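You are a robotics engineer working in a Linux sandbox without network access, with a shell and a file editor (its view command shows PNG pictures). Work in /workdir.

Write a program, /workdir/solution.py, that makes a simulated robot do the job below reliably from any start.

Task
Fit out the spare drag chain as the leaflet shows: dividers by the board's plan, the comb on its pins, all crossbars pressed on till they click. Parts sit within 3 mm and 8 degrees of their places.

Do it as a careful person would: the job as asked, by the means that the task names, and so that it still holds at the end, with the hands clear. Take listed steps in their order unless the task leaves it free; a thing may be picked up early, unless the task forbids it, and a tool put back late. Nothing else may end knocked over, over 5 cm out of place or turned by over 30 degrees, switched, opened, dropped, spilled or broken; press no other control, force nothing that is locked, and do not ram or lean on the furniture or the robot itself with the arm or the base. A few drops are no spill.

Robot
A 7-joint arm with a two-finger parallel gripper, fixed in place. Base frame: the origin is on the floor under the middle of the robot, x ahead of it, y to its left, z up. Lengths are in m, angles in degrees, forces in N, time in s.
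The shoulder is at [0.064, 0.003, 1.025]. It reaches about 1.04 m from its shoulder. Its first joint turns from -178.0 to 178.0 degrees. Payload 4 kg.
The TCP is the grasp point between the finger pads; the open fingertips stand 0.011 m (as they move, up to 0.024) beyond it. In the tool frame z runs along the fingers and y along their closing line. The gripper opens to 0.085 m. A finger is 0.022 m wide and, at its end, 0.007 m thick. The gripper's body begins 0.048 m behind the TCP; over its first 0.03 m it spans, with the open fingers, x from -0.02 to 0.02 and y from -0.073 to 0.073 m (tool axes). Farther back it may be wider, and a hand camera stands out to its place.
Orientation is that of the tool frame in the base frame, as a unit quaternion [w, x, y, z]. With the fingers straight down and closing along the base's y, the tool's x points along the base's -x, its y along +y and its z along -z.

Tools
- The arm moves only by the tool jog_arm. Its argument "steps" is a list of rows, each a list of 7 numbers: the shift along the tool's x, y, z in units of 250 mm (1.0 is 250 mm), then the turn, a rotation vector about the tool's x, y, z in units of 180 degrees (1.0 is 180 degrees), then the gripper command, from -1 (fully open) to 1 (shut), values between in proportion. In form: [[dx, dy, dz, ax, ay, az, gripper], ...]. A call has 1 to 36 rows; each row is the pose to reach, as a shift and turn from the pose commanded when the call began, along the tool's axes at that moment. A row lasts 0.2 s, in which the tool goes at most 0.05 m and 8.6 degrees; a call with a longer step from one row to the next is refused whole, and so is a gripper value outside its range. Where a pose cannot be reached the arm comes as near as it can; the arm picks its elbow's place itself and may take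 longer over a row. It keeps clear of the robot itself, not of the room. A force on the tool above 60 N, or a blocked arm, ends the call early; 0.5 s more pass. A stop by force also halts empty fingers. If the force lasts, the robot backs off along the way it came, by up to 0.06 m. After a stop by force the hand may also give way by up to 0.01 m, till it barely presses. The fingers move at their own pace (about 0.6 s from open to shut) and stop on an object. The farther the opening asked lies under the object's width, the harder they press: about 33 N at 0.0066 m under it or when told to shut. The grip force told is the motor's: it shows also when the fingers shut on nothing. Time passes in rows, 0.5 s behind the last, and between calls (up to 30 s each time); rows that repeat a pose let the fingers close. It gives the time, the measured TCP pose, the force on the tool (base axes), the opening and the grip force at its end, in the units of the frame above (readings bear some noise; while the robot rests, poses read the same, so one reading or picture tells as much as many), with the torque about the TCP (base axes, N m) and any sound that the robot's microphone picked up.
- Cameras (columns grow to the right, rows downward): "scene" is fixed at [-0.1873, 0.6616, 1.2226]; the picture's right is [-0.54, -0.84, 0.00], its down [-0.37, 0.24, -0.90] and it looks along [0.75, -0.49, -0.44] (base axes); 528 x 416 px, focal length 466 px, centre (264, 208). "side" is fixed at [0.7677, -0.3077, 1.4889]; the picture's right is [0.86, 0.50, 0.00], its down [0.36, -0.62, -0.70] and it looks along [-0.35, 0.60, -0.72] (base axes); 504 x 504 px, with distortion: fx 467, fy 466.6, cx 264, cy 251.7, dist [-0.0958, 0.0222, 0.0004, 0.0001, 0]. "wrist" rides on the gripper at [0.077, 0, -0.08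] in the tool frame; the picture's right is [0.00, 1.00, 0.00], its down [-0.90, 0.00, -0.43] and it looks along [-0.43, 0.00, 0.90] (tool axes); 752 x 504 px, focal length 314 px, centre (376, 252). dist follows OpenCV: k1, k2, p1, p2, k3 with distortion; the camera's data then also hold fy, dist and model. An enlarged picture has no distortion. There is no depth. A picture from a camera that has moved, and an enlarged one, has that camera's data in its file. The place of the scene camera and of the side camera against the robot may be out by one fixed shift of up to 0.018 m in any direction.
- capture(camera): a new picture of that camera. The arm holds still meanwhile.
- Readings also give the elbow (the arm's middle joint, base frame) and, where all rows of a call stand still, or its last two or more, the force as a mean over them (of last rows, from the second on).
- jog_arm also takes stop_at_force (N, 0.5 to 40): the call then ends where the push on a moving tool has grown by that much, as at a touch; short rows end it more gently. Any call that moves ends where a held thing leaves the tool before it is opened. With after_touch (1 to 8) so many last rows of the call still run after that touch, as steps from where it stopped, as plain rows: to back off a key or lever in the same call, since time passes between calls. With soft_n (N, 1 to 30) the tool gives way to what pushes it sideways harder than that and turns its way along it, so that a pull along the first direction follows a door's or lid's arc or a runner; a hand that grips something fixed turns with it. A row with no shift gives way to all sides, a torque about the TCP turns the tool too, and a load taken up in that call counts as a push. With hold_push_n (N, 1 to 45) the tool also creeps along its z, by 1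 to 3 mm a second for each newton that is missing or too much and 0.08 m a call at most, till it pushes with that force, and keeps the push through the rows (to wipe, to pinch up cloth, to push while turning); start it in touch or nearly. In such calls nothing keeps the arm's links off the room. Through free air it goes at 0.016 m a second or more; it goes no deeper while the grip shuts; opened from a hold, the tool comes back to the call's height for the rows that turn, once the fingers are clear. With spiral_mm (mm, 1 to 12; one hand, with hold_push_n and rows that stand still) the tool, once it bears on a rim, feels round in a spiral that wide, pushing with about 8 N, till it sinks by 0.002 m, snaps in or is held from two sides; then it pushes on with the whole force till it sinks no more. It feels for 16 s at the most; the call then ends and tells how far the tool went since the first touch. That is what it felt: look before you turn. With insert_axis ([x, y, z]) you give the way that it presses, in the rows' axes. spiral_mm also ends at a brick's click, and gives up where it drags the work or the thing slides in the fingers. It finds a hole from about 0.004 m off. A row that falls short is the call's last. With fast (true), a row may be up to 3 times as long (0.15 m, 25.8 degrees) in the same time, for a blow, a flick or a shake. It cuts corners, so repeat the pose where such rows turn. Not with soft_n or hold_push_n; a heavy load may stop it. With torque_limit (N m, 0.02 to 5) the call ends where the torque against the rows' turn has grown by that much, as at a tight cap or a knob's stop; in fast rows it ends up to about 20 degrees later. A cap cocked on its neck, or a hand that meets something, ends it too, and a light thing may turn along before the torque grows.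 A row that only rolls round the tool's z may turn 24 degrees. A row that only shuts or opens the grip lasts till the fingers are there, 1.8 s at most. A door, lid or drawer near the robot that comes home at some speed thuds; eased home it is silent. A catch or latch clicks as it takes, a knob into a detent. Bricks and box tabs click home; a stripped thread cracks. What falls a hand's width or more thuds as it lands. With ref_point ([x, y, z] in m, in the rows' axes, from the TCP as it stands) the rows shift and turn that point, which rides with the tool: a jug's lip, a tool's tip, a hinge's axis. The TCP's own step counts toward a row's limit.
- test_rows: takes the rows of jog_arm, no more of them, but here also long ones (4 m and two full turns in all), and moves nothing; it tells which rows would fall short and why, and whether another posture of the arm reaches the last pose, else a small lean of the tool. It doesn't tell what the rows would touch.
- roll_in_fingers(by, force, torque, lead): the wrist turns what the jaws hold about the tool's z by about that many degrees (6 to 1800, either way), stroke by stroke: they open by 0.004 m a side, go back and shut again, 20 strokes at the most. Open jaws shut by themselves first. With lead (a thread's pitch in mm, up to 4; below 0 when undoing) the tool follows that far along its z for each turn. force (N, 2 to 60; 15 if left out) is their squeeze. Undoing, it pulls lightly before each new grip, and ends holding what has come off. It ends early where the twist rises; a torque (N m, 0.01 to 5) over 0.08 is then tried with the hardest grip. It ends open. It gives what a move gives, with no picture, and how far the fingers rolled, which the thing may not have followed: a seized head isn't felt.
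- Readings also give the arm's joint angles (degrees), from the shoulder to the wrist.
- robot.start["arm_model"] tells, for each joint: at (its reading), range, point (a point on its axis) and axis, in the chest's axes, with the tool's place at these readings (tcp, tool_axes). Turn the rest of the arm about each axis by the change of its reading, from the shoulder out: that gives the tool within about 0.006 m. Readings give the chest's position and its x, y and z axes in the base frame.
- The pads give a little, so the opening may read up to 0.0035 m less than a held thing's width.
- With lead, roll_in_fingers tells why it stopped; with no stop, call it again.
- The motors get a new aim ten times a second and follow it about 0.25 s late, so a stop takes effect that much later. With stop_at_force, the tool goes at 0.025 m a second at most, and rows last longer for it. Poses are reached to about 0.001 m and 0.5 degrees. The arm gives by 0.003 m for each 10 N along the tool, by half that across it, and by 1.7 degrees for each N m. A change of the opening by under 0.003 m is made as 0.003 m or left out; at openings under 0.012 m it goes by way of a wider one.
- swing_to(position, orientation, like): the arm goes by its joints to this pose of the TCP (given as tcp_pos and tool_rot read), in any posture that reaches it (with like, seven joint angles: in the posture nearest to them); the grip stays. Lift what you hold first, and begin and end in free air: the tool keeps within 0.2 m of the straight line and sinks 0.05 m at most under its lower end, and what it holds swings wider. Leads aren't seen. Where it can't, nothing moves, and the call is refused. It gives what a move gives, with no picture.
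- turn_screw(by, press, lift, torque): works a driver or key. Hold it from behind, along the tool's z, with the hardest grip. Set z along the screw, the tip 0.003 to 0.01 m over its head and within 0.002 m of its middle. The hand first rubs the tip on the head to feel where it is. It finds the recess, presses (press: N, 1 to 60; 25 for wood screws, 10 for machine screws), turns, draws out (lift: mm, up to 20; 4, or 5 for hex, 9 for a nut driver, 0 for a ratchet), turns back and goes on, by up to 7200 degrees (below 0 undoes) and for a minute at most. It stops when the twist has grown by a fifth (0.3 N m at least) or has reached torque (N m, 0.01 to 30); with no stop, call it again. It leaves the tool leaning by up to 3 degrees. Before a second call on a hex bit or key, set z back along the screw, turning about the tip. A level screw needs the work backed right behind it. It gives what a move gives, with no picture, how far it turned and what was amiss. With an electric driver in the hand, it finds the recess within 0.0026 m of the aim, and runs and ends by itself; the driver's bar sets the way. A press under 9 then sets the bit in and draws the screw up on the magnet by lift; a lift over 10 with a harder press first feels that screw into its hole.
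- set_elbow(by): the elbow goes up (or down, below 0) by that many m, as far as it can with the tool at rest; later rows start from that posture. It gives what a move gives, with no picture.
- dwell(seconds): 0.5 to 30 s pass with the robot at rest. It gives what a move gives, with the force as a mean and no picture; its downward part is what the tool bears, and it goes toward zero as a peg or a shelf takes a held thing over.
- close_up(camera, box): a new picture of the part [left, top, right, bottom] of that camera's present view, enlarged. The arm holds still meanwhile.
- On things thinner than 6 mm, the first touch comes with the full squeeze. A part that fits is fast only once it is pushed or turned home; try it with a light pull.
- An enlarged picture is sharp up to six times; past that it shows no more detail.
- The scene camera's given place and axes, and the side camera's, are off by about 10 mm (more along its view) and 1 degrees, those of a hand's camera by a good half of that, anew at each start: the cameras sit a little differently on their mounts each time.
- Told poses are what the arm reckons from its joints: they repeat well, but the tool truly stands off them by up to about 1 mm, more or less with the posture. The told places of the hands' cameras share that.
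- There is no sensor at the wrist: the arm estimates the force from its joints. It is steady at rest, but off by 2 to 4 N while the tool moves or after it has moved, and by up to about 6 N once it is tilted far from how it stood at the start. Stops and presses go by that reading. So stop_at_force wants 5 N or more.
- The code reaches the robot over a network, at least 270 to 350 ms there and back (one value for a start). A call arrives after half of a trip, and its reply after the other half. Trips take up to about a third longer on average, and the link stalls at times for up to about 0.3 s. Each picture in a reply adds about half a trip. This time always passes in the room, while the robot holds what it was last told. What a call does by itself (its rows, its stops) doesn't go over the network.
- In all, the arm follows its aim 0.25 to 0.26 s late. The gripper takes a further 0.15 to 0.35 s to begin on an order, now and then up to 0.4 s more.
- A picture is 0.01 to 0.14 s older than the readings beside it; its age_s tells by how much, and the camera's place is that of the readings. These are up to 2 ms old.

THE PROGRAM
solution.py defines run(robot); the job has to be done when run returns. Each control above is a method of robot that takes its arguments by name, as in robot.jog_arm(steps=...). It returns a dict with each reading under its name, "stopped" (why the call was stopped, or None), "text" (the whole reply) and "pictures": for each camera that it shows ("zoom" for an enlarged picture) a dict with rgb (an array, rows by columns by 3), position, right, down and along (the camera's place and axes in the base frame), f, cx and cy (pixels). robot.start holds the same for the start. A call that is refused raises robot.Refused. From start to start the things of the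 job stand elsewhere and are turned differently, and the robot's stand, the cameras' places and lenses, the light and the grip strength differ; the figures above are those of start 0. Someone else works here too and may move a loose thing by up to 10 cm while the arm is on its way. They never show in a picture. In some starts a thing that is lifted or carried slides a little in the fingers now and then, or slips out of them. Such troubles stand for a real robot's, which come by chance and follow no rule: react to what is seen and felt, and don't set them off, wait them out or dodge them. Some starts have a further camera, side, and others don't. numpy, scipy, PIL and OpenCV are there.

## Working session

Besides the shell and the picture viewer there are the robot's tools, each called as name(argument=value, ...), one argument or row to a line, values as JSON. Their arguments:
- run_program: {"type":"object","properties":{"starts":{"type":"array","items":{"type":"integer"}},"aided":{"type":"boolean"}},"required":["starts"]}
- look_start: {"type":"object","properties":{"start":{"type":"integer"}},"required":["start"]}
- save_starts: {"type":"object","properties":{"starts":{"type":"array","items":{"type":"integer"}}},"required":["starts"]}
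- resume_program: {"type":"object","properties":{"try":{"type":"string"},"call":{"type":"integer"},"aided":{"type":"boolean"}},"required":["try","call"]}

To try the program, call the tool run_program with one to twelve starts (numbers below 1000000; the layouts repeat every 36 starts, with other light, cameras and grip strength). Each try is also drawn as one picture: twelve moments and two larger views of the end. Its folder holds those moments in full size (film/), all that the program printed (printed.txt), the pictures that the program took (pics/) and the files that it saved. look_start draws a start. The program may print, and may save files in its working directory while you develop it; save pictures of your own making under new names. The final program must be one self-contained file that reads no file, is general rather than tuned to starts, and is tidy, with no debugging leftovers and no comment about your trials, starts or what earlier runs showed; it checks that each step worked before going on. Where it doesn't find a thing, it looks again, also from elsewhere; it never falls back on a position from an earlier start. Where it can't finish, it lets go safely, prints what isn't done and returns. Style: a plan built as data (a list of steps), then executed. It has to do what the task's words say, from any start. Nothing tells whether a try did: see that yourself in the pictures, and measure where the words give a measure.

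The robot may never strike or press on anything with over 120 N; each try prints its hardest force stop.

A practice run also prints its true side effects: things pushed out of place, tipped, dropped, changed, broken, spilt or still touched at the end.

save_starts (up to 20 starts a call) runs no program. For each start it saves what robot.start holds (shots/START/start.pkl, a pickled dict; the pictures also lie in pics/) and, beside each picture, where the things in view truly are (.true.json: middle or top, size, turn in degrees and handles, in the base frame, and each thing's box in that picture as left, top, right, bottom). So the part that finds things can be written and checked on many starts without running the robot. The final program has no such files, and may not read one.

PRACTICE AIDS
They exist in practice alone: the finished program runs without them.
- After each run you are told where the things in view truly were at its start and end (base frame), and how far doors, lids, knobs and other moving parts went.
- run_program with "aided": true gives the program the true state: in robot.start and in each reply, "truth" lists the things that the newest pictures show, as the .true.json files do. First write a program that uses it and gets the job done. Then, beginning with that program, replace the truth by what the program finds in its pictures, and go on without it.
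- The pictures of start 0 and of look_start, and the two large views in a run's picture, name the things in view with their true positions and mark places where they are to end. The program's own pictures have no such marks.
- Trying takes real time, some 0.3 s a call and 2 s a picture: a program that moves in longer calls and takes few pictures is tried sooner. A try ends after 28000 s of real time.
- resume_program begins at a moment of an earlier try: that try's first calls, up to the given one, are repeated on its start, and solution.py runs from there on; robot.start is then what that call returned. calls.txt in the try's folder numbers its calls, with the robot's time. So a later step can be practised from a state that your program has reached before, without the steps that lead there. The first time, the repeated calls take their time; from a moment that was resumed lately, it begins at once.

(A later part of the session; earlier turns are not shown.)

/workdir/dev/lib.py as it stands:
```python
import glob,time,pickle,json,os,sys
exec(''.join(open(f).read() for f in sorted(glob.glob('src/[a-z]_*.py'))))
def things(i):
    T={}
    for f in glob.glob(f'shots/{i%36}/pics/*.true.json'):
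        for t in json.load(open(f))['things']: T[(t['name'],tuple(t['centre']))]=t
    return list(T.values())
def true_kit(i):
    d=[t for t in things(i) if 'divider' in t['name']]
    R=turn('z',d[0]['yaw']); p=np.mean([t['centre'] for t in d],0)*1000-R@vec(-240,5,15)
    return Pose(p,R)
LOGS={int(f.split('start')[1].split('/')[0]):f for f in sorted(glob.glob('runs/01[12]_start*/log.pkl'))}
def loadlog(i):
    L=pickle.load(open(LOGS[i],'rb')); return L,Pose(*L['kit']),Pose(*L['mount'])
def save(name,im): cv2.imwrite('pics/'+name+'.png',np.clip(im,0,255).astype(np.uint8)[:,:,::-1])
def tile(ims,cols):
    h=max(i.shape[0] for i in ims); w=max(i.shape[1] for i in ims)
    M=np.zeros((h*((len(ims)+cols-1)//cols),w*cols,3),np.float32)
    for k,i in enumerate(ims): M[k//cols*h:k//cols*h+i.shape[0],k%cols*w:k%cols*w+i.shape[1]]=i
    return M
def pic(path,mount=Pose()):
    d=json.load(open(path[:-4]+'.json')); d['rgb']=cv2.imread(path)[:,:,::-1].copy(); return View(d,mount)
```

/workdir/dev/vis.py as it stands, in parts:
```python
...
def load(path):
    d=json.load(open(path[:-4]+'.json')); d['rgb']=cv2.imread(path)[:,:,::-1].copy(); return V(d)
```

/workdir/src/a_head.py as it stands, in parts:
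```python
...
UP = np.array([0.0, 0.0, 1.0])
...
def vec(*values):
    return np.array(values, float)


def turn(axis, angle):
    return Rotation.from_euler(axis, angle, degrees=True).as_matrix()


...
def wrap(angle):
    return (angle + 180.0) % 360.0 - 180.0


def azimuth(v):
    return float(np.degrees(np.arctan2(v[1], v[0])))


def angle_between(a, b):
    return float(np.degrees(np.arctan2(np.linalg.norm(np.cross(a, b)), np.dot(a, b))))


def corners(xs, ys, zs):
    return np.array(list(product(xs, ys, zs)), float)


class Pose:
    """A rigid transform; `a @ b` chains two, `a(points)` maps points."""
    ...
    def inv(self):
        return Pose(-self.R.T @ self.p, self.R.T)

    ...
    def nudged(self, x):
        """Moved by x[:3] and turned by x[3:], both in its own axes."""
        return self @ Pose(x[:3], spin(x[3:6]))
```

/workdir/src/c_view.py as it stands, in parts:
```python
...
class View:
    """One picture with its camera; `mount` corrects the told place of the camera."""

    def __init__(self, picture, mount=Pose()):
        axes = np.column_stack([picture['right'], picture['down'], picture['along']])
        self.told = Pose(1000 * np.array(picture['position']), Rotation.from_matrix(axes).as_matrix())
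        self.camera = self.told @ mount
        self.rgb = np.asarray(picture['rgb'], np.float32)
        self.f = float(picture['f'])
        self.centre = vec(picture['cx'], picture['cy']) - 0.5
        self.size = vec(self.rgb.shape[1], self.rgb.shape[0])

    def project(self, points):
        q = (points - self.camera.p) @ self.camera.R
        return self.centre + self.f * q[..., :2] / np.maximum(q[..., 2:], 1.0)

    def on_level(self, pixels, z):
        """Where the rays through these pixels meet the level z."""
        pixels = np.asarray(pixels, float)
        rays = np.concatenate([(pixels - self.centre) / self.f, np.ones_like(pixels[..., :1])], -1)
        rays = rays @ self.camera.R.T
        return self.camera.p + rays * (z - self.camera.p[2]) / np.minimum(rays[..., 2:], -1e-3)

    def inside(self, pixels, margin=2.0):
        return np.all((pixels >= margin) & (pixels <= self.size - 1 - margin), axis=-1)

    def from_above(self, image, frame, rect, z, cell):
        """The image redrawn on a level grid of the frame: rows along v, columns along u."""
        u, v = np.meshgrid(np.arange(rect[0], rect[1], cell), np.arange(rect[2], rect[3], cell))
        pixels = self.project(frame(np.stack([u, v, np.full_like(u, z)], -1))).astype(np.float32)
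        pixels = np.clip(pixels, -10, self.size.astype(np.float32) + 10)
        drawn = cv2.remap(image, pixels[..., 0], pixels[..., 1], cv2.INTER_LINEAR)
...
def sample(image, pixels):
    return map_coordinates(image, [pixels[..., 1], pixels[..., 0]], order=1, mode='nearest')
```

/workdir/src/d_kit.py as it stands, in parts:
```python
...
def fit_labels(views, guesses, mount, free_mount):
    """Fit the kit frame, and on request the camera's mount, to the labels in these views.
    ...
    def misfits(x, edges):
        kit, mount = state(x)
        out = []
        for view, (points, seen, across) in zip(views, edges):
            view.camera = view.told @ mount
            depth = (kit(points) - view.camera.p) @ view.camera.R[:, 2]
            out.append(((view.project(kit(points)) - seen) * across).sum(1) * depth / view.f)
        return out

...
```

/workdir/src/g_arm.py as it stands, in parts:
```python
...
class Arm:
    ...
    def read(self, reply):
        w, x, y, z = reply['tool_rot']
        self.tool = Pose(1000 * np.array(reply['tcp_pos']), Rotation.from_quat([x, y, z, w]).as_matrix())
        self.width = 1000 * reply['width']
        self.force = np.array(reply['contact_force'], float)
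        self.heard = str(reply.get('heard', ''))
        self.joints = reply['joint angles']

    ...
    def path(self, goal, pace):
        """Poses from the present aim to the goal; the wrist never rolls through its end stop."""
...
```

View /workdir/pics/t3.png

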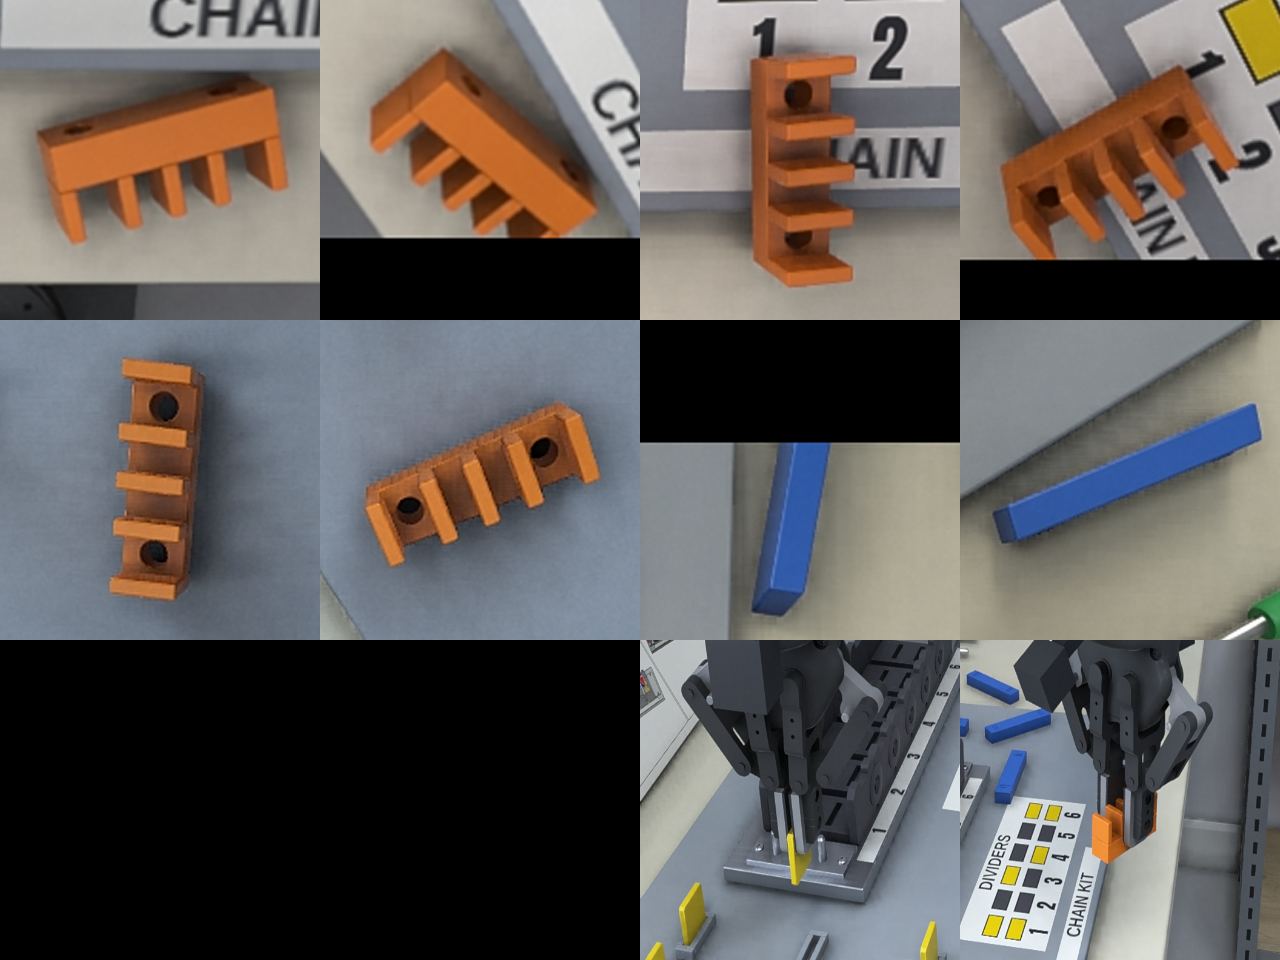

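```bash
cd /workdir; cat > dev/t3.py <<'E'
exec(open('dev/lib.py').read())
from collections import defaultdict
D=defaultdict(list)
for i in range(36):
    K=true_kit(i)
    for t in things(i):
        p=K.inv()(1000*np.array(t['centre']))
        D[t['name']].append((*p,wrap(t['yaw']-azimuth(K.R[:,0])),*(1000*np.array(t['size']))))
np.set_printoptions(suppress=True,linewidth=200)
for k,v in D.items():
    v=np.array(v); print(k,len(v),v.min(0).round(),v.max(0).round())
for i in range(36):
    K=true_kit(i)
    for t in things(i):
        if 'crossbar' in t['name']:
            p=K.inv()(1000*np.array(t['centre'])); r=np.hypot(t['centre'][0]-.064,t['centre'][1])
            if p[1]>140 or r>0.72 or p[0]>350: print(i,p.round(),wrap(t['yaw']-azimuth(K.R[:,0])),t['tilt'],round(r,2),end=' | ')
E
python3 dev/t3.py; grep -E "^(z|hover|back|shut)" runs/007_start0/printed.txt | cut -c1-110 | head -32
```

```text
yellow divider 216 [-266.  -80.   15.    0.   24.    4.   31.] [-214.   90.   15.    0.   24.    4.   31.]
strain relief comb 36 [-188. -179.   -1. -174.   16.   54.   26.] [-20. -51.  13. 175.  16.  54.  26.]
blue crossbar 216 [  89. -174.   -4. -178.   16.   76.   11.] [369. 180.   5. 176.  16.  76.  11.]
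chain kit board 24 [ -0.  -0.  -1.   0. 620. 300.  16.] [  0.   0.  -1.   0. 620. 300.  16.]
spare drag chain 22 [ -1.  40.  26.   0. 330. 110.  52.] [  1.  41.  26.   0. 330. 110.  52.]
green bead box 1 [-485.  170.    2.    0.   50.   45.   22.] [-485.  170.    2.    0.   50.   45.   22.]
green hose plug 13 [395. 116.  -2.   0.  14.  14.  62.] [441. 116.  -2.   0.  14.  14.  62.]
red hose plug 3 [485. 116.  -2.   0.  14.  14.  62.] [485. 116.  -2.   0.  14.  14.  62.]
chain leaflet 3 [-91. 287. 124.   5. 420. 193. 265.] [123. 315. 124.   8. 420. 193. 265.]
0 [360.  33.  -4.] -32.0 0 0.72 | 3 [338.  60.   2.] 97.0 8 0.74 | 4 [340.  37.  -4.] 165.0 0 0.72 | 4 [358. -65.  -4.] 166.0 0 0.65 | 5 [364.   1.  -4.] -94.0 0 0.71 | 6 [178. 145.   5.] 28.0 0 0.64 | 6 [359.  99.  -4.] 41.0 0 0.63 | 7 [241. 152.   5.] -56.0 19 0.67 | 7 [354. 162.  -4.] 11.0 0 0.74 | 8 [353.  76.  -4.] 18.0 0 0.65 | 9 [240. 180.  -4.] -89.0 0 0.68 | 10 [111. 145.   5.] 86.0 0 0.69 | 10 [250. 176.  -4.] -84.0 0 0.75 | 11 [165. 154.   5.] -36.0 14 0.72 | 11 [296. 110.   5.] -24.0 0 0.72 | 12 [357.  -1.  -4.] 20.0 0 0.61 | 14 [183. 143.   5.] 121.0 0 0.65 | 14 [368.  -3.  -4.] 159.0 0 0.57 | 15 [355. -44.  -4.] 99.0 0 0.48 | 17 [252. 173.   2.] 34.0 9 0.77 | 17 [330.  90.   2.] 55.0 9 0.72 | 18 [254. 171.   2.] 41.0 10 0.7 | 19 [348.  96.  -4.] -156.0 0 0.76 | 19 [352. -66.  -4.] -158.0 0 0.62 | 20 [ 369. -103.   -4.] -35.0 0 0.43 | 21 [362. -71.  -4.] -34.0 0 0.55 | 22 [245.  70.   5.] 0.0 0 0.73 | 22 [312.  25.   5.] 87.0 13 0.73 | 23 [358. -45.  -4.] -69.0 0 0.6 | 24 [367. -28.  -4.] 120.0 0 0.59 | 26 [331.  40.   2.] 54.0 9 0.72 | 27 [264. 140.   5.] 165.0 0 0.68 | 28 [186. 155.   4.] -56.0 17 0.71 | 28 [295. 150.   5.] -103.0 0 0.73 | 29 [216. 132.   5.] -27.0 0 0.73 | 29 [314. 119.   5.] 49.0 14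 0.76 | 29 [ 359. -120.   -4.] -30.0 0 0.6 | 32 [168. 147.   5.] 101.0 0 0.64 | 32 [352.  18.  -4.] 40.0 0 0.62 | 34 [239. 148.   5.] 67.0 0 0.69 | 35 [188. 163.  -1.] -177.0 90 0.8 | 35 [369.  30.  -4.] -87.0 0 0.76 | 35 [367. -54.  -4.] 127.0 0 0.69 | shut p [-214.9    4.9   42.3] e [ 0.1 -0.1  0.3] [ 0.3  0.2 -0.2] F [-0.8 -0.1 -0.8] w 0.0041 29.5  {'mean for
hover p [-108.7   51.    66.1] e [ 0.4 -0.  -0.4] [0.  0.  0.1] F [-0.2  0.2  0.3] w 0.0041 28.9  {'mean force
z1 p [-108.8   51.    63.1] e [ 0.3 -0.  -0.4] [0.  0.  0.1] F [0.8 0.4 0.7] w 0.0041 29.3  {'mean force': [0.
z-1 p [-108.8   51.3   61.3] e [ 0.3  0.3 -0.2] [0.  0.  0.1] F [0.7 0.7 1.1] w 0.0041 29.1  {'mean force': [1
z-3 p [-109.    51.2   59.3] e [ 0.1  0.2 -0.2] [0.  0.  0.1] F [1.1 0.6 0.9] w 0.0041 29.0  {'mean force': [1
z-5 p [-109.    51.3   57.3] e [ 0.1  0.3 -0.2] [0.  0.  0.1] F [0.8 0.4 1. ] w 0.0041 29.0  {'mean force': [0
z-7 p [-108.6   51.5   55.9] e [0.5 0.5 0.4] [ 0.1 -0.   0.1] F [1.  0.  1.6] w 0.0041 28.9  {'mean force': [0
z-9 p [-108.7   51.6   55.8] e [0.4 0.6 2.3] [0.  0.1 0.1] F [ 0.9 -0.8  4.2] w 0.0041 29.3  {'mean force': [0
z-11 p [-108.7   51.8   55.7] e [0.4 0.8 4.2] [0.  0.1 0.1] F [ 0.9 -1.5  7.2] w 0.0041 29.0  {'mean force': [
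back p [-109.    50.9   57.1] e [ 0.1 -0.1 -0.4] [ 0.1 -0.   0.1] F [0.8 0.8 0.5] w 0.0041 28.7  {'mean force'
shut p [204.2  70.6  26.2] e [-0.3  0.1  0.2] [ 0.2  0.1 -0. ] F [-0.6 -0.2 -1.7] w 0.0159 33.1  {'mean force'
hover p [109.   39.8  80.8] e [-0.1 -0.2 -0.4] [ 0.2  0.1 -0. ] F [-0.3 -0.8  0. ] w 0.0159 32.8  {'mean force
z5 p [109.2  39.8  77. ] e [ 0.1 -0.2 -0.2] [ 0.2  0.1 -0. ] F [ 0.4  1.4 -1.2] w 0.0159 32.7  {'mean force': 
z3 p [109.   40.1  75.2] e [-0.1  0.1  0. ] [ 0.2  0.2 -0. ] F [-0.3  1.8 -0.9] w 0.0159 32.9  {'mean force': 
z1 p [108.9  40.3  73.4] e [-0.2  0.3  0.2] [ 0.2  0.2 -0. ] F [-0.   1.6  0.8] w 0.0159 32.5  {'mean force': 
z-1 p [109.   40.5  73.3] e [-0.1  0.5  2.1] [ 0.2  0.2 -0. ] F [-0.   0.7  3.3] w 0.0159 32.4  {'mean force':
z-3 p [109.   40.8  73.2] e [-0.1  0.8  4. ] [ 0.1  0.3 -0. ] F [-0.4  0.8  6. ] w 0.0159 33.2  {'mean force':
z-5 p [109.   41.   73.2] e [-0.1  1.   6. ] [-0.   0.1 -0. ] F [-1.  -0.1  9. ] w 0.0159 32.7  {'mean force':
z-7 p [108.9  41.   73.1] e [-0.2  1.   7.9] [ 0.   0.3 -0. ] F [-1.4 -1.3 11.9] w 0.0159 33.2  {'mean force':
z-9 p [108.9  40.9  73. ] e [-0.2  0.9  9.8] [ 0.   0.3 -0. ] F [-1.8 -2.5 14.9] w 0.0159 32.9  {'mean force':
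back p [109.   40.3  73.3] e [-0.1  0.3  1.1] [ 0.1  0.  -0. ] F [-0.4  1.6  2.7] w 0.0159 32.7  {'mean force'
shut p [ -69.2 -179.2   20.9] e [-0.2 -0.2 -0.1] [-0.2 -0.   0.1] F [-0.8  0.6 -0.6] w 0.0159 32.4  {'mean for
hover p [-149.2   40.3   65.7] e [-0.2  0.3 -0.3] [ 0.1 -0.1 -0. ] F [-0.8  0.8 -0.6] w 0.0159 33.1  {'mean fo
z31 p [-148.9   40.    61.3] e [0.1 0.  0.3] [ 0.1 -0.1 -0. ] F [-1.2  2.3  0.7] w 0.0159 33.1  {'mean force':
z28 p [-149.2   40.5   58.2] e [-0.2  0.5  0.2] [ 0.3 -0.  -0. ] F [-1.6  3.9  0.4] w 0.0159 33.0  {'mean forc
z24 p [-148.8   40.4   53.7] e [ 0.2  0.4 -0.3] [ 0.3 -0.  -0. ] F [-1.3  2.   0.5] w 0.0159 32.6  {'mean forc
z20 p [-149.    40.5   50.1] e [0.  0.5 0.1] [ 0.1 -0.1 -0. ] F [-1.3  1.9  1.1] w 0.0159 32.4  {'mean force':
z18 p [-149.1   40.5   48.1] e [-0.1  0.5  0.1] [ 0.1 -0.1 -0. ] F [-1.8  1.8  0.3] w 0.0159 32.8  {'mean forc
z16 p [-148.8   40.6   45.9] e [ 0.2  0.6 -0.1] [ 0.1 -0.1 -0. ] F [-0.6  1.7 -0.1] w 0.0159 32.6  {'mean forc
z14 p [-148.8   40.8   45.8] e [0.2 0.8 1.8] [ 0.3 -0.  -0. ] F [-1.1  2.2  2.5] w 0.0159 32.8  {'mean force':
z12 p [-148.8   40.7   45.8] e [0.2 0.7 3.8] [ 0.3 -0.  -0. ] F [-0.8  1.3  5.6] w 0.0159 32.9  {'mean force':
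z10 p [-148.9   40.7   45.8] e [0.1 0.7 5.8] [ 0.3 -0.  -0. ] F [-0.7 -0.   8.9] w 0.0159 33.0  {'mean force':
```

```bash
cd /workdir; cat > dev/t4.py <<'E'
exec(open('dev/lib.py').read())
ims=[]
for i in [0,7,20,35]:
    L,kit,mount=loadlog(i)
    v=View(L['over'],mount); im=v.rgb.astype(np.uint8).copy()
    for u in range(-400,501,100):
        for z in (-9,50,100,150,200,250):
            p=v.project(kit((u,185+0.5*z,z))); cv2.circle(im,(int(p[0]),int(p[1])),2,(255,0,0),-1)
    ims.append(im[:330]); print({k:(L[k]['rgb'].shape,round(L[k]['f'])) for k in ('cal0','left','barsA')})
save('t4',tile(ims,2))
E
python3 dev/t4.py
```

```text
{'cal0': ((504, 752, 3), 473), 'left': ((504, 752, 3), 788), 'barsA': ((504, 752, 3), 394)}
{'cal0': ((504, 752, 3), 473), 'left': ((504, 752, 3), 788), 'barsA': ((504, 752, 3), 394)}
{'cal0': ((504, 752, 3), 473), 'left': ((504, 752, 3), 788), 'barsA': ((504, 752, 3), 394)}
{'cal0': ((504, 752, 3), 473), 'left': ((504, 752, 3), 788), 'barsA': ((504, 752, 3), 394)}
```

View /workdir/pics/t4.png

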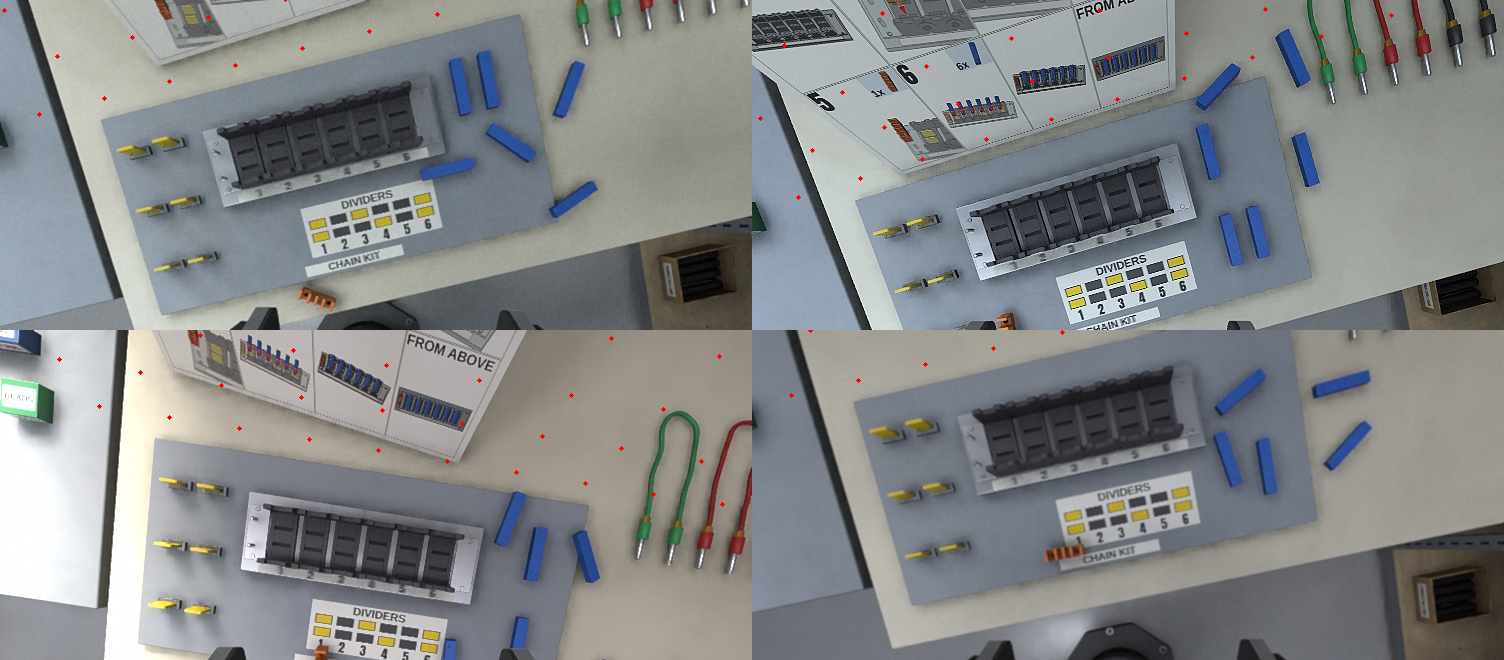

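```bash
cd /workdir; python3 - <<'E'
s=open('src/a_head.py').read()
s=s.replace('''def corners(xs, ys, zs):
''','''def unit(v):
    return v / np.linalg.norm(v, axis=-1, keepdims=True)


def corners(xs, ys, zs):
''')
s+='''

class Solids:
    """A set of boxes, each given by its pose and its half sizes."""

    def __init__(self, boxes):
        self.boxes = list(boxes)
        self.p = np.reshape([pose.p for pose, _ in self.boxes], (-1, 1, 3))
        self.R = np.reshape([pose.R for pose, _ in self.boxes], (-1, 3, 3))
        self.half = np.reshape([half for _, half in self.boxes], (-1, 1, 3))

    @classmethod
    def spanning(cls, spans):
        """From rows of (x from, x to, y from, y to, z from, z to)."""
        spans = np.reshape(spans, (-1, 3, 2))
        return cls((Pose(span.mean(1)), np.ptp(span, axis=1) / 2) for span in spans)

    def __add__(self, other):
        return Solids(self.boxes + other.boxes)

    def at(self, frame):
        return Solids((frame @ pose, half) for pose, half in self.boxes)

    def gap(self, points):
        """The least distance of the points from the boxes, below 0 inside of one."""
        beyond = np.abs((points - self.p) @ self.R) - self.half
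        return float(beyond.max(-1).min(initial=np.inf))

    def hide(self, points, eye):
        """For each point, whether a box lies between it and the eye."""
        start, ray = (points - self.p) @ self.R, (eye - points) @ self.R + 1e-9
        a, b = (-self.half - start) / ray, (self.half - start) / ray
        enter, leave = np.minimum(a, b).max(-1), np.maximum(a, b).min(-1)
        return np.any((enter < leave) & (leave > 0.01) & (enter < 1), axis=0)

    def surface(self, step):
        """Points all over the boxes' faces."""
        points = []
        for pose, half in self.boxes:
            grid = corners(*(np.linspace(-h, h, int(2 * h / step) + 2) for h in half))
            points.append(pose(grid[np.isclose(np.abs(grid), half).any(1)]))
        return np.concatenate(points)
'''
open('src/a_head.py','w').write(s)
E
cat > src/b_model.py <<'E'


# ---------------------------------------------------------------- the kit's dimensions

BENCH_HEIGHT = 750.0                     # where the search for the board begins
BENCH_Z = -9.0                           # bench top in the kit frame
BOARD = (-310.0, 310.0, -150.0, 150.0)   # rectangles are (u from, u to, v from, v to)
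SURROUNDINGS = (-420.0, 480.0, -240.0, 270.0)
LABEL, LABEL_Z = (-60.0, 140.0, -117.6, -42.6), 1.0
NAME_TAG = (-75.0, 75.0, -144.2, -128.2)
CELL = (12.3, 6.65)
CELL_U = [-40.0 + 32.0 * k for k in range(6)]
CELL_V = [-89.1, -69.7]
PLATE, PLATE_Z = (-165.0, 165.0, -15.0, 95.0), 12.0
CHAIN, CHAIN_Z = (-131.0, 131.0, 2.0, 78.0), 52.0
CHAIN_V = 40.0
LINK_U = [43.65 * (k - 2.5) for k in range(6)]
SLOT = (12.4, 2.4)
SLOT_V = [CHAIN_V - 11.0, CHAIN_V + 11.0]
FLOOR_Z = 20.5
NOTCH_Z = 46.2
PIN_U = -149.0
HOLDERS = list(product((-215.0, -265.0), (90.0, 5.0, -80.0)))
LEVELS = (BENCH_Z, 0.0, PLATE_Z, FLOOR_Z, CHAIN_Z)    # on which a loose part can lie


def cell_rect(link, row):
    u, v = CELL_U[link], CELL_V[row]
    return u - CELL[0], u + CELL[0], v - CELL[1], v + CELL[1]


def kit_solids():
    lugs = [CHAIN[0]] + [u + side for u in LINK_U for side in (-8.5, 8.5)] + [CHAIN[1]]
    spans = [(-900, 900, -400, 500, -90, BENCH_Z), (*BOARD, -20, 0), (*PLATE, 0, PLATE_Z),
             (-161, 161, 6, 74, 0, 16), (*CHAIN, 0, FLOOR_Z)]
    for wall in ((2, 8), (72, 78)):
        spans += [(*CHAIN[:2], *wall, 0, NOTCH_Z)]
        spans += [(*lug, *wall, 0, CHAIN_Z) for lug in zip(lugs[::2], lugs[1::2])]
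    spans += [(PIN_U - 2.5, PIN_U + 2.5, v - 2.5, v + 2.5, 0, 32) for v in (CHAIN_V - 18, CHAIN_V + 18)]
    spans += [(u - 15.5, u + 15.5, v - 5.5, v + 5.5, -5, 7) for u, v in HOLDERS]
    return Solids.spanning(spans)


KIT_SOLIDS = kit_solids()
# The leaflet leans back somewhere behind the board; this is the nearest that it can stand.
LEAFLET = Solids([(Pose((0, 165, BENCH_Z), turn('x', -26.6)) @ Pose((0, 100, 150)), vec(360, 100, 160))])


# ---------------------------------------------------------------- the parts

def contrast(a, b):
    return (a - b) / (a + b + 12)


@dataclass(eq=False)
class Kind:
    """A kind of part. Its frame lies in its middle, x along its length and z up as it is fitted."""
    name: str
    half: np.ndarray        # half sizes
    pieces: list            # the corners of the convex pieces that make it up
    tint: object            # of (red, green, blue): above 0 for its colour
    stances: list           # the turns in which it can lie
    grip_point: np.ndarray
    margin: float           # room beside it for each open finger

    def solid(self, pose):
        return Solids([(pose, self.half)])

    def height(self, R):
        """How high its middle stands over its lowest point."""
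        return float(np.abs(R[2]) @ self.half)


DIVIDER = Kind(
    'divider', vec(12, 2, 15.5),
    [np.vstack([corners((-12, 12), (-2, 2), (-13, 15.5)), corners((-10.8, 10.8), (-1, 1), (-15.5,))])],
    lambda r, g, b: np.minimum(contrast(g, b) - 0.27, 0.2 - np.abs(contrast(r, g))),
    [np.eye(3), turn('x', 90), turn('y', 90)], vec(0, 0, 7.5), 3.0)
COMB = Kind(
    'comb', vec(27, 8, 13),
    [corners((-27, 27), (-8, 8), (-13, -1))]
    + [corners((x - 2, x + 2), (-8, 8), (-13, 13)) for x in (-25, -11, 0, 11, 25)],
    lambda r, g, b: np.min([contrast(r, b) - 0.33, 2 * contrast(r, g) - 0.33, contrast(g, b) - 0.08], 0),
    [turn('x', roll) for roll in (0, 90, 180)], vec(0, 0, -2), 3.5)
CROSSBAR = Kind(
    'crossbar', vec(38, 8, 5.5), [corners((-38, 38), (-8, 8), (-5.5, 5.5))],
    lambda r, g, b: np.minimum(contrast(b, r) - 0.36, 2 * contrast(b, g) - 0.3),
    [turn('x', roll) for roll in (0, 90)], vec(0, 0, -1), 4.5)
KINDS = (DIVIDER, COMB, CROSSBAR)


@dataclass(eq=False)
class Part:
    kind: Kind
    pose: Pose
E
cat > dev/t4.py <<'E'
exec(open('dev/lib.py').read())
ims=[]
for i,tag in [(0,'barsA'),(7,'barsA'),(20,'combA'),(14,'survey'),(23,'combB'),(27,'survey')]:
    L,kit,mount=loadlog(i)
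    v=View(L['cal0'],mount); im,seen=v.from_above(v.rgb,kit,LABEL,1,1.0)
    w=np.median(im[im[...,2]>np.percentile(im[...,2],50)],0); print(i,w)
    v=View(L[tag],mount); rgb=cv2.GaussianBlur(v.rgb,(0,0),0.7)*w.mean()/w
    out=v.rgb*0.4
    for k,c in zip(KINDS,[(255,255,0),(255,0,0),(0,255,255)]):
        out[k.tint(*rgb.transpose(2,0,1))>0]=c
    ims.append(out)
save('t4',cv2.resize(tile(ims,2),None,fx=0.8,fy=0.8))
E
python3 dev/t4.py
```

```text
0 [177.9751  184.06836 183.375  ]
7 [201.74951 213.6914  220.80469]
20 [171.46777 168.66797 169.     ]
14 [254.28857 253.32031 237.02344]
23 [191.49219 191.40625 191.10352]
27 [210.0918  208.03125 201.86768]
```

View /workdir/pics/t4.png

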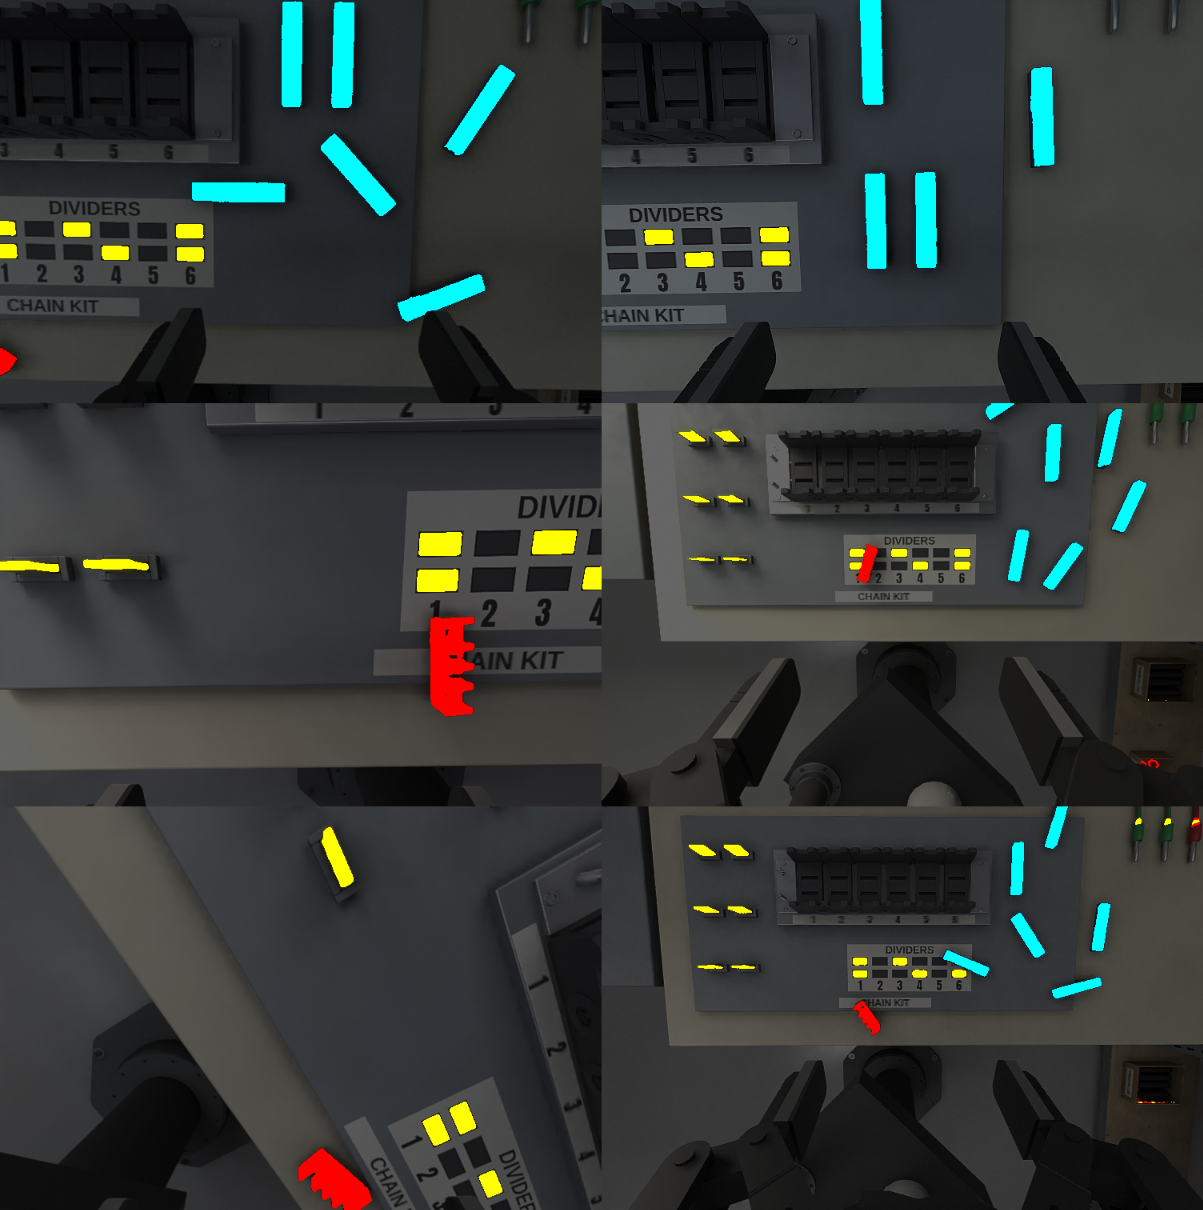

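```bash
cd /workdir; python3 - <<'E'
s=open('src/c_view.py').read()
s=s.replace('''    def __init__(self, picture, mount=Pose()):
''','''    def __init__(self, picture, mount=Pose(), hand=Solids([])):
''').replace('''        self.size = vec(self.rgb.shape[1], self.rgb.shape[0])
''','''        self.size = vec(self.rgb.shape[1], self.rgb.shape[0])
        self.hand = hand
        self.tints = {}

    def tint(self, kind):
        if kind not in self.tints:
            self.tints[kind] = kind.tint(*cv2.GaussianBlur(self.rgb, (0, 0), 0.7).transpose(2, 0, 1))
        return self.tints[kind]

    def scale(self, points):
        """The mm that a pixel covers at these points."""
        return (points - self.camera.p) @ self.camera.R[:, 2] / self.f

    def past_hand(self):
        """1 for the pixels that the hand leaves free, else 0."""
        free = np.ones(self.rgb.shape[:2], np.float32)
        for pose, half in self.hand.boxes:
            pixels = np.clip(self.project(pose(corners(*zip(-half, half)))), -1e5, 1e5)
            cv2.fillConvexPoly(free, cv2.convexHull(pixels.astype(np.int32)), 0)
        return free
''')
a=s.index('    def on_level'); b=s.index('    def inside')
s=s[:a]+s[b:]
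open('src/c_view.py','w').write(s)
s=open('src/d_kit.py').read()
s=s.replace('''            depth = (kit(points) - view.camera.p) @ view.camera.R[:, 2]
            out.append(((view.project(kit(points)) - seen) * across).sum(1) * depth / view.f)
''','''            out.append(((view.project(kit(points)) - seen) * across).sum(1) * view.scale(kit(points)))
''')
open('src/d_kit.py','w').write(s)
E
cat > src/e_parts.py <<'E'


# ---------------------------------------------------------------- finding the parts

def outline(kind, pose, view):
    """Points on the part's outline in this view, in its own frame, and the outward directions there."""
    points, normals, hulls = [], [], []
    scale = view.scale(pose.p)
    for piece in kind.pieces:
        pixels = view.project(pose(piece))
        order = cv2.convexHull(pixels.astype(np.float32), returnPoints=False).ravel()
        sides = pixels[np.roll(order, -1)] - pixels[order]
        outward = unit(sides[:, ::-1] * (1, -1))
        hulls.append((pixels[order], outward))
        for a, b, side, normal in zip(piece[order], piece[np.roll(order, -1)], sides, outward):
            count = int(np.linalg.norm(side) * scale / 1.3)
            points += [a + (b - a) * (k + 0.5) / count for k in range(count)]
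            normals += [normal] * count
    points, normals = np.reshape(points, (-1, 3)), np.reshape(normals, (-1, 2))
    beside = view.project(pose(points)) + normals * 0.5 / scale
    free = np.all([((beside[:, None] - start) * outward).sum(2).max(1) > 0 for start, outward in hulls], 0)
    return points[free], normals[free]


def match_outline(kind, pose, view, solids, reach):
    """For the outline points in sight: the points, their directions, the nearest pixels at which
    the part's colour ends, and whether there is one within reach."""
    points, normals = outline(kind, pose, view)
    pixels = view.project(pose(points))
    inset = pose(points * (1 - 0.5 / kind.half))
    seen = view.inside(pixels) & ~(solids + view.hand).hide(inset, view.camera.p)
    points, normals, pixels = points[seen], normals[seen], pixels[seen]
    offsets = np.linspace(-1, 1, 41) * max(reach / view.scale(pose.p), 2.0)
    profile = sample(view.tint(kind), pixels[:, None] + offsets[:, None] * normals[:, None])
    before, after = profile[:, :-1], profile[:, 1:]
    crossing = offsets[:-1] + (offsets[1] - offsets[0]) * before / np.maximum(before - after, 1e-9)
    crossing[(before <= 0) | (after > 0)] = 1e6
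    nearest = crossing[np.arange(len(points)), np.abs(crossing).argmin(1)]
    return points, normals, pixels + nearest[:, None] * normals, nearest < 1e6


def agreement(kind, pose, views, solids):
    """The share of the outline in sight that the pictures bear out, from 0 to 1."""
    merit, count = 0.0, 0
    for view in views:
        points, _, edge, _ = match_outline(kind, pose, view, solids, 2.0)
        scale = view.scale(pose.p)
        error = np.linalg.norm(edge - view.project(pose(points)), axis=1) * scale
        merit += np.exp(-0.5 * (error / (0.4 + 0.6 * scale)) ** 2).sum()
        count += len(points)
    return merit / max(count, 15)


def fit_pose(kind, guess, views, solids, slack=(8, 8, 8, 12, 12, 12), reaches=(8, 6, 4, 3, 2, 1.2)):
    """Draw the part's outline onto its colour's edges; `slack` is the guess's likely error in its own
    axes. Gives the pose and its agreement."""
    x, slack = np.zeros(6), vec(*slack)
    for reach in reaches:
        matches = []
        for view in views:
            points, normals, edge, found = match_outline(kind, guess.nudged(x), view, solids, reach)
            matches.append((view, points[found], normals[found], edge[found]))

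        def misfits(x):
            pose = guess.nudged(x)
            return np.concatenate([((view.project(pose(points)) - edge) * normals).sum(1) * view.scale(pose.p)
                                   for view, points, normals, edge in matches])

        for _ in range(4):
            error = misfits(x)
            slope = np.column_stack([misfits(x + step) - error for step in 0.01 * np.eye(6)]) / 0.01
            weighted = slope.T / (1 + (error / (0.25 * reach)) ** 2) / (0.4 * reach) ** 2
            x = x - np.linalg.solve(weighted @ slope + np.diag(slack ** -2), weighted @ error + x / slack ** 2)
    pose = guess.nudged(x)
    return pose, agreement(kind, pose, views, solids)


def footprint(half, yaw, cell):
    """A filter that answers with 1 to a patch of these half sizes standing alone."""
    steps = np.arange(-int(np.hypot(*half) / cell) - 3, int(np.hypot(*half) / cell) + 4) * cell
    beyond = (np.abs(np.stack(np.meshgrid(steps, steps), -1) @ turn('z', yaw)[:2, :2]) - half).max(-1)
    core, rim = beyond < 0.1, (beyond > 2.0) & (beyond < 6.0)
    return (core / core.sum() - 0.7 * rim / rim.sum()).astype(np.float32)


def spot_parts(kind, views, kit, rect, cell=2.0):
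    """Places in the rect at which all views show a patch like this kind of part.

    Gives, the likeliest place first, a list of rough poses for each: one for each stance."""
    layers = [np.dstack([(view.tint(kind) > 0).astype(np.float32), view.past_hand()]) for view in views]
    maps = []
    for stance in kind.stances:
        half, best = np.abs(stance[:2]) @ kind.half, None
        for z in np.array(LEVELS) + kind.height(stance):
            drawn = np.array([view.from_above(layer, kit, rect, z, cell)[0] for view, layer in zip(views, layers)])
            seen = drawn[..., 1] > 0.99
            patch = np.where(seen, drawn[..., 0], 1).min(0) * np.choose(np.minimum(seen.sum(0), 2), (0, 0.8, 1))
            for yaw in range(0, 180, 12):
                score = cv2.filter2D(patch.astype(np.float32), -1, footprint(half, yaw, cell)) - z / 1000
                found = np.stack(np.broadcast_arrays(score, z, yaw))
                best = found if best is None else np.where(score > best[0], found, best)
        maps.append(best)
    maps = np.array(maps)
    u, v = np.meshgrid(np.arange(rect[0], rect[1], cell), np.arange(rect[2], rect[3], cell))
    places = []
    while maps[:, 0].max() > 0.4 and len(places) < 16:
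        stance, row, column = np.unravel_index(maps[:, 0].argmax(), maps[:, 0].shape)
        offsets = np.stack([u - u[row, column], v - v[row, column]], -1) @ turn('z', maps[stance, 2, row, column])[:2, :2]
        near = np.all(np.abs(offsets) < np.abs(kind.stances[stance][:2]) @ kind.half * (1.3, 1) + 6, axis=-1)
        poses = []
        for R, (score, z, yaw) in zip(kind.stances, maps):
            at = np.unravel_index(np.where(near, score, -9).argmax(), score.shape)
            poses.append(kit @ Pose((u[at], v[at], z[at]), turn('z', yaw[at]) @ R))
        places.append(poses)
        maps[:, 0, near] = 0
    return places
E
sed -i "s/\[np.eye(3), turn('x', 90), turn('y', 90)\]/[turn('x', roll) for roll in (0, 90, -90)]/; s/for roll in (0, 90, 180)\]/for roll in (0, 90, -90, 180)]/" src/b_model.py
cat >> dev/lib.py <<'E'
np.set_printoptions(suppress=True,linewidth=200,precision=2)
def recal(i):
    f=f'dev/cache{i}.pkl'
    L,kit,mount=loadlog(i)
    if not os.path.exists(f):
        vs=[View(L[t],mount) for t in ['cal0','cal1','cal2','cal3','survey','barsA','combA','combB']]
        k2,m2,sh=fit_labels(vs,[kit]*len(vs),Pose(),True); pickle.dump((k2.p,k2.R,m2.p,m2.R),open(f,'wb'))
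    a,b,c,d=pickle.load(open(f,'rb')); return L,Pose(a,b),Pose(c,d)
def overlay(kind,pose,v,solids,r=50,size=320):
    c=v.project(pose.p); s=r/v.scale(pose.p); k=size/2/s
    im=cv2.warpAffine(v.rgb,np.array([[k,0,size/2-c[0]*k],[0,k,size/2-c[1]*k]]),(size,size),flags=cv2.INTER_CUBIC)
    pts,n,e,f=match_outline(kind,pose,v,solids,1.0)
    for p,ok in zip(v.project(pose(pts)),f):
        q=(p-c)*k+size/2; cv2.circle(im,(int(round(q[0])),int(round(q[1]))),1,(0,255,0) if ok else (255,0,0),-1)
    return im
def desc(kit,pose):
    q=kit.inv()@pose; return f"{q.p.round(1)} yaw {azimuth(q.R[:,0]):.1f} tilt {angle_between(q.R[:,2],UP):.1f}"
E
cat > dev/t5.py <<'E'
exec(open('dev/lib.py').read())
ims=[]
for i in map(int,sys.argv[1:]):
    L,kit,mount=recal(i); S=KIT_SOLIDS.at(kit)
    for kind,tags,rect in ((COMB,['combA','combB'],(-230,30,-230,0)),(CROSSBAR,['barsA','barsB'],(50,420,-200,200))):
        vs=[View(L[t],mount) for t in tags]
        for v in vs: v.size[1]=min(504,(305-252)/314*v.f+v.centre[1]); v.rgb=v.rgb[:int(v.size[1])]
        t0=time.time(); pl=spot_parts(kind,vs,kit,rect); t1=time.time()
        for poses in pl:
            fits=[fit_pose(kind,p,vs,S) for p in poses]; pose,sc=max(fits,key=lambda f:f[1])
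            t=min((t for t in things(i) if kind.name in t['name']),key=lambda t:np.linalg.norm(1000*np.array(t['centre'])-pose.p))
            print(i,kind.name,desc(kit,pose),np.array([f[1] for f in fits]),'err',(pose.p-1000*np.array(t['centre'])).round(1),round((azimuth(pose.R[:,0])-t['yaw'])%180-90,1),t['tilt'],[int(v.inside(v.project(pose.p))) for v in vs])
            if kind is COMB: ims+=[overlay(kind,pose,v,S,40) for v in vs]
        print('  time',round(t1-t0,2),round(time.time()-t1,2))
save('t5',tile(ims,4))
E
python3 dev/t5.py 7 8 20 23
```

```text
7 comb [-149.4 -101.1   12. ] yaw 82.7 tilt 2.6 [0.7  0.43 0.39 0.59] err [-0.8 -0.5 -1.1] -0.2 0 [1, 1]
  time 0.48 0.21
7 crossbar [341.3  20.7  -5.8] yaw 93.3 tilt 11.6 [0.92 0.75] err [ 0.9 -0.4 -1.8] 0.4 0 [1, 1]
7 crossbar [204.6 -60.3   5. ] yaw 90.1 tilt 8.1 [0.92 0.81] err [-1.2  0.6 -0. ] 0.2 0 [1, 1]
7 crossbar [244.4 -60.3   5.3] yaw 90.2 tilt 11.6 [0.78 0.64] err [-0.9  0.5  0.2] 0.4 0 [1, 1]
7 crossbar [204.2  74.4  -3.2] yaw 90.1 tilt 0.9 [1.   0.97] err [ 1.6  4.3 -8.2] 0.2 0 [1, 0]
7 crossbar [353.4 160.3   2.8] yaw 100.2 tilt 88.6 [0.64 0.94] err [-2.  -0.1  6.7] -0.7 0 [0, 1]
7 crossbar [342.1 112.5  59.4] yaw 100.0 tilt 73.4 [0.28 0.72] err [-43.8 -26.   63.3] -0.9 0 [0, 1]
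  time 0.42 0.33
8 comb [ -80.4 -100.2   13.4] yaw 85.4 tilt 2.9 [0.88 0.46 0.27 0.57] err [-0.4 -0.5  0. ] 0.3 0 [1, 1]
  time 0.47 0.23
8 crossbar [353.8  78.3  -5.3] yaw 107.1 tilt 20.8 [0.9  0.85] err [ 2.7  0.3 -1.7] -0.9 0 [1, 1]
8 crossbar [295.1 -25.3   3.5] yaw 11.5 tilt 3.4 [0.79 0.75] err [-0.1 -0.2 -1.8] 0.5 0 [1, 1]
8 crossbar [273.3  90.3   7.5] yaw 135.2 tilt 10.5 [0.92 0.91] err [ 0.3 -0.2  2.1] 0.1 0 [1, 1]
8 crossbar [ 305.  -167.7   -8.5] yaw 0.7 tilt 93.9 [0.95 0.98] err [-1.9 -2.9 -4.9] 0.6 0 [0, 1]
8 crossbar [ 226.9 -153.2    5. ] yaw 101.2 tilt 87.1 [0.71 0.74] err [-0.8 -1.4 -0.4] -2.8 13 [0, 1]
8 crossbar [ 299.8 -151.2   19.5] yaw 1.1 tilt 76.9 [0.41 0.8 ] err [ 6.1 12.4 23.1] 1.0 0 [0, 1]
8 crossbar [204.8  75.9  -3.3] yaw 90.0 tilt 0.5 [1.   0.97] err [ 4.7  4.1 -8.7] -0.1 0 [1, 0]
8 crossbar [273.3  90.3   7.6] yaw 135.2 tilt 10.5 [0.92 0.91] err [ 0.3 -0.2  2.3] 0.1 0 [1, 1]
8 crossbar [ 227.6 -154.2    5.3] yaw 107.0 tilt 16.6 [0.61 0.59] err [-1.  -2.6 -0.1] 3.0 13 [0, 1]
8 crossbar [353.8  78.3  -5.3] yaw 107.1 tilt 20.9 [0.9  0.84] err [ 2.7  0.4 -1.6] -1.0 0 [1, 1]
8 crossbar [ 292.9 -129.    56.3] yaw 0.1 tilt 65.9 [0.33 0.67] err [17.  33.  59.9] 0.1 0 [0, 1]
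  time 0.47 0.65
20 comb [ -32.  -136.7   11.5] yaw 93.6 tilt 4.1 [0.87 0.54 0.27 0.42] err [-1.  -1.  -1.8] -1.4 0 [1, 0]
20 comb [ -32.8 -136.5   16.7] yaw 92.3 tilt 82.8 [0.38 0.44 0.13 0.35] err [-0.7 -0.2  3.4] -2.7 0 [1, 0]
  time 0.49 0.43
20 crossbar [318.3  78.9   0.9] yaw 123.7 tilt 9.6 [0.8  0.78] err [ 0.6 -0.4 -2.4] -1.3 15 [1, 1]
20 crossbar [ 369.8 -104.5   -5.4] yaw 54.4 tilt 87.7 [0.83 0.89] err [-1.8 -0.9 -1.7] -0.6 0 [1, 1]
20 crossbar [245.3 -60.1   3.3] yaw 90.3 tilt 4.4 [0.75 0.65] err [-0.4 -0.4 -2. ] 0.3 0 [1, 1]
20 crossbar [ 150.9 -108.8    6. ] yaw 93.0 tilt 90.9 [0.68 0.86] err [-1.1  0.1  0.7] -1.0 0 [1, 1]
20 crossbar [244.3  70.5  13.4] yaw 90.1 tilt 103.1 [0.67 0.75] err [0.2 0.6 8.1] 0.0 0 [1, 0]
20 crossbar [ 369.4 -104.2   -4.9] yaw 54.5 tilt 90.8 [0.55 0.88] err [-1.5 -0.4 -1.2] -0.5 0 [1, 1]
20 crossbar [ 150.9 -108.7    6.2] yaw 93.1 tilt 91.6 [0.73 0.86] err [-1.  -0.   0.9] -0.9 0 [1, 1]
  time 0.44 0.38
23 comb [ -31.4 -174.3   -5.6] yaw 16.5 tilt 90.5 [0.69 0.77 0.55 0.56] err [-0.5 -2.2 -3.7] 0.5 90 [1, 0]
23 comb [ -48.8 -152.2   58.1] yaw 18.3 tilt 12.7 [0.46 0.31 0.18 0.38] err [ 2.7 25.7 60. ] 2.3 90 [1, 0]
  time 0.43 0.38
23 crossbar [360.2 -44.5  -4.1] yaw 19.0 tilt 97.2 [0.66 0.87] err [ 1.  -0.5  0.8] -2.1 0 [1, 1]
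23 crossbar [307.4  35.7   5.1] yaw 29.7 tilt 79.9 [0.55 0.89] err [0.4 0.5 1. ] 1.7 0 [1, 1]
23 crossbar [244.2  69.9  14.2] yaw 90.1 tilt 103.3 [0.56 0.73] err [-1.   1.4 10.2] 0.0 0 [1, 1]
23 crossbar [ 245.4 -156.2   -1.8] yaw 32.6 tilt 99.1 [0.81 0.83] err [-5.1 -1.2 -5.9] -0.4 19 [0, 1]
23 crossbar [ 158.4 -122.8    7.1] yaw 154.6 tilt 98.9 [0.76 0.83] err [ 1.  -0.1  3. ] 5.6 0 [0, 1]
23 crossbar [204.4  74.5  -3.3] yaw 90.1 tilt 0.9 [1.   0.97] err [ 2.1  3.8 -7.4] 0.0 0 [1, 0]
23 crossbar [ 248.7 -139.4   29.9] yaw 32.8 tilt 84.0 [0.37 0.71] err [ 9.1  8.3 25.8] -0.2 19 [0, 1]
23 crossbar [ 158.6 -122.6    7.5] yaw 154.8 tilt 99.0 [0.77 0.83] err [ 1.3 -0.1  3.4] 5.8 0 [0, 1]
23 crossbar [ 260.2 -119.7   59.1] yaw 32.6 tilt 75.1 [0.31 0.51] err [31.1 14.1 55. ] -0.4 19 [0, 1]
23 crossbar [295.1  24.   31. ] yaw 29.7 tilt 86.9 [0.23 0.65] err [-16.6   1.   26.9] 1.7 0 [1, 1]
  time 0.42 0.52
```

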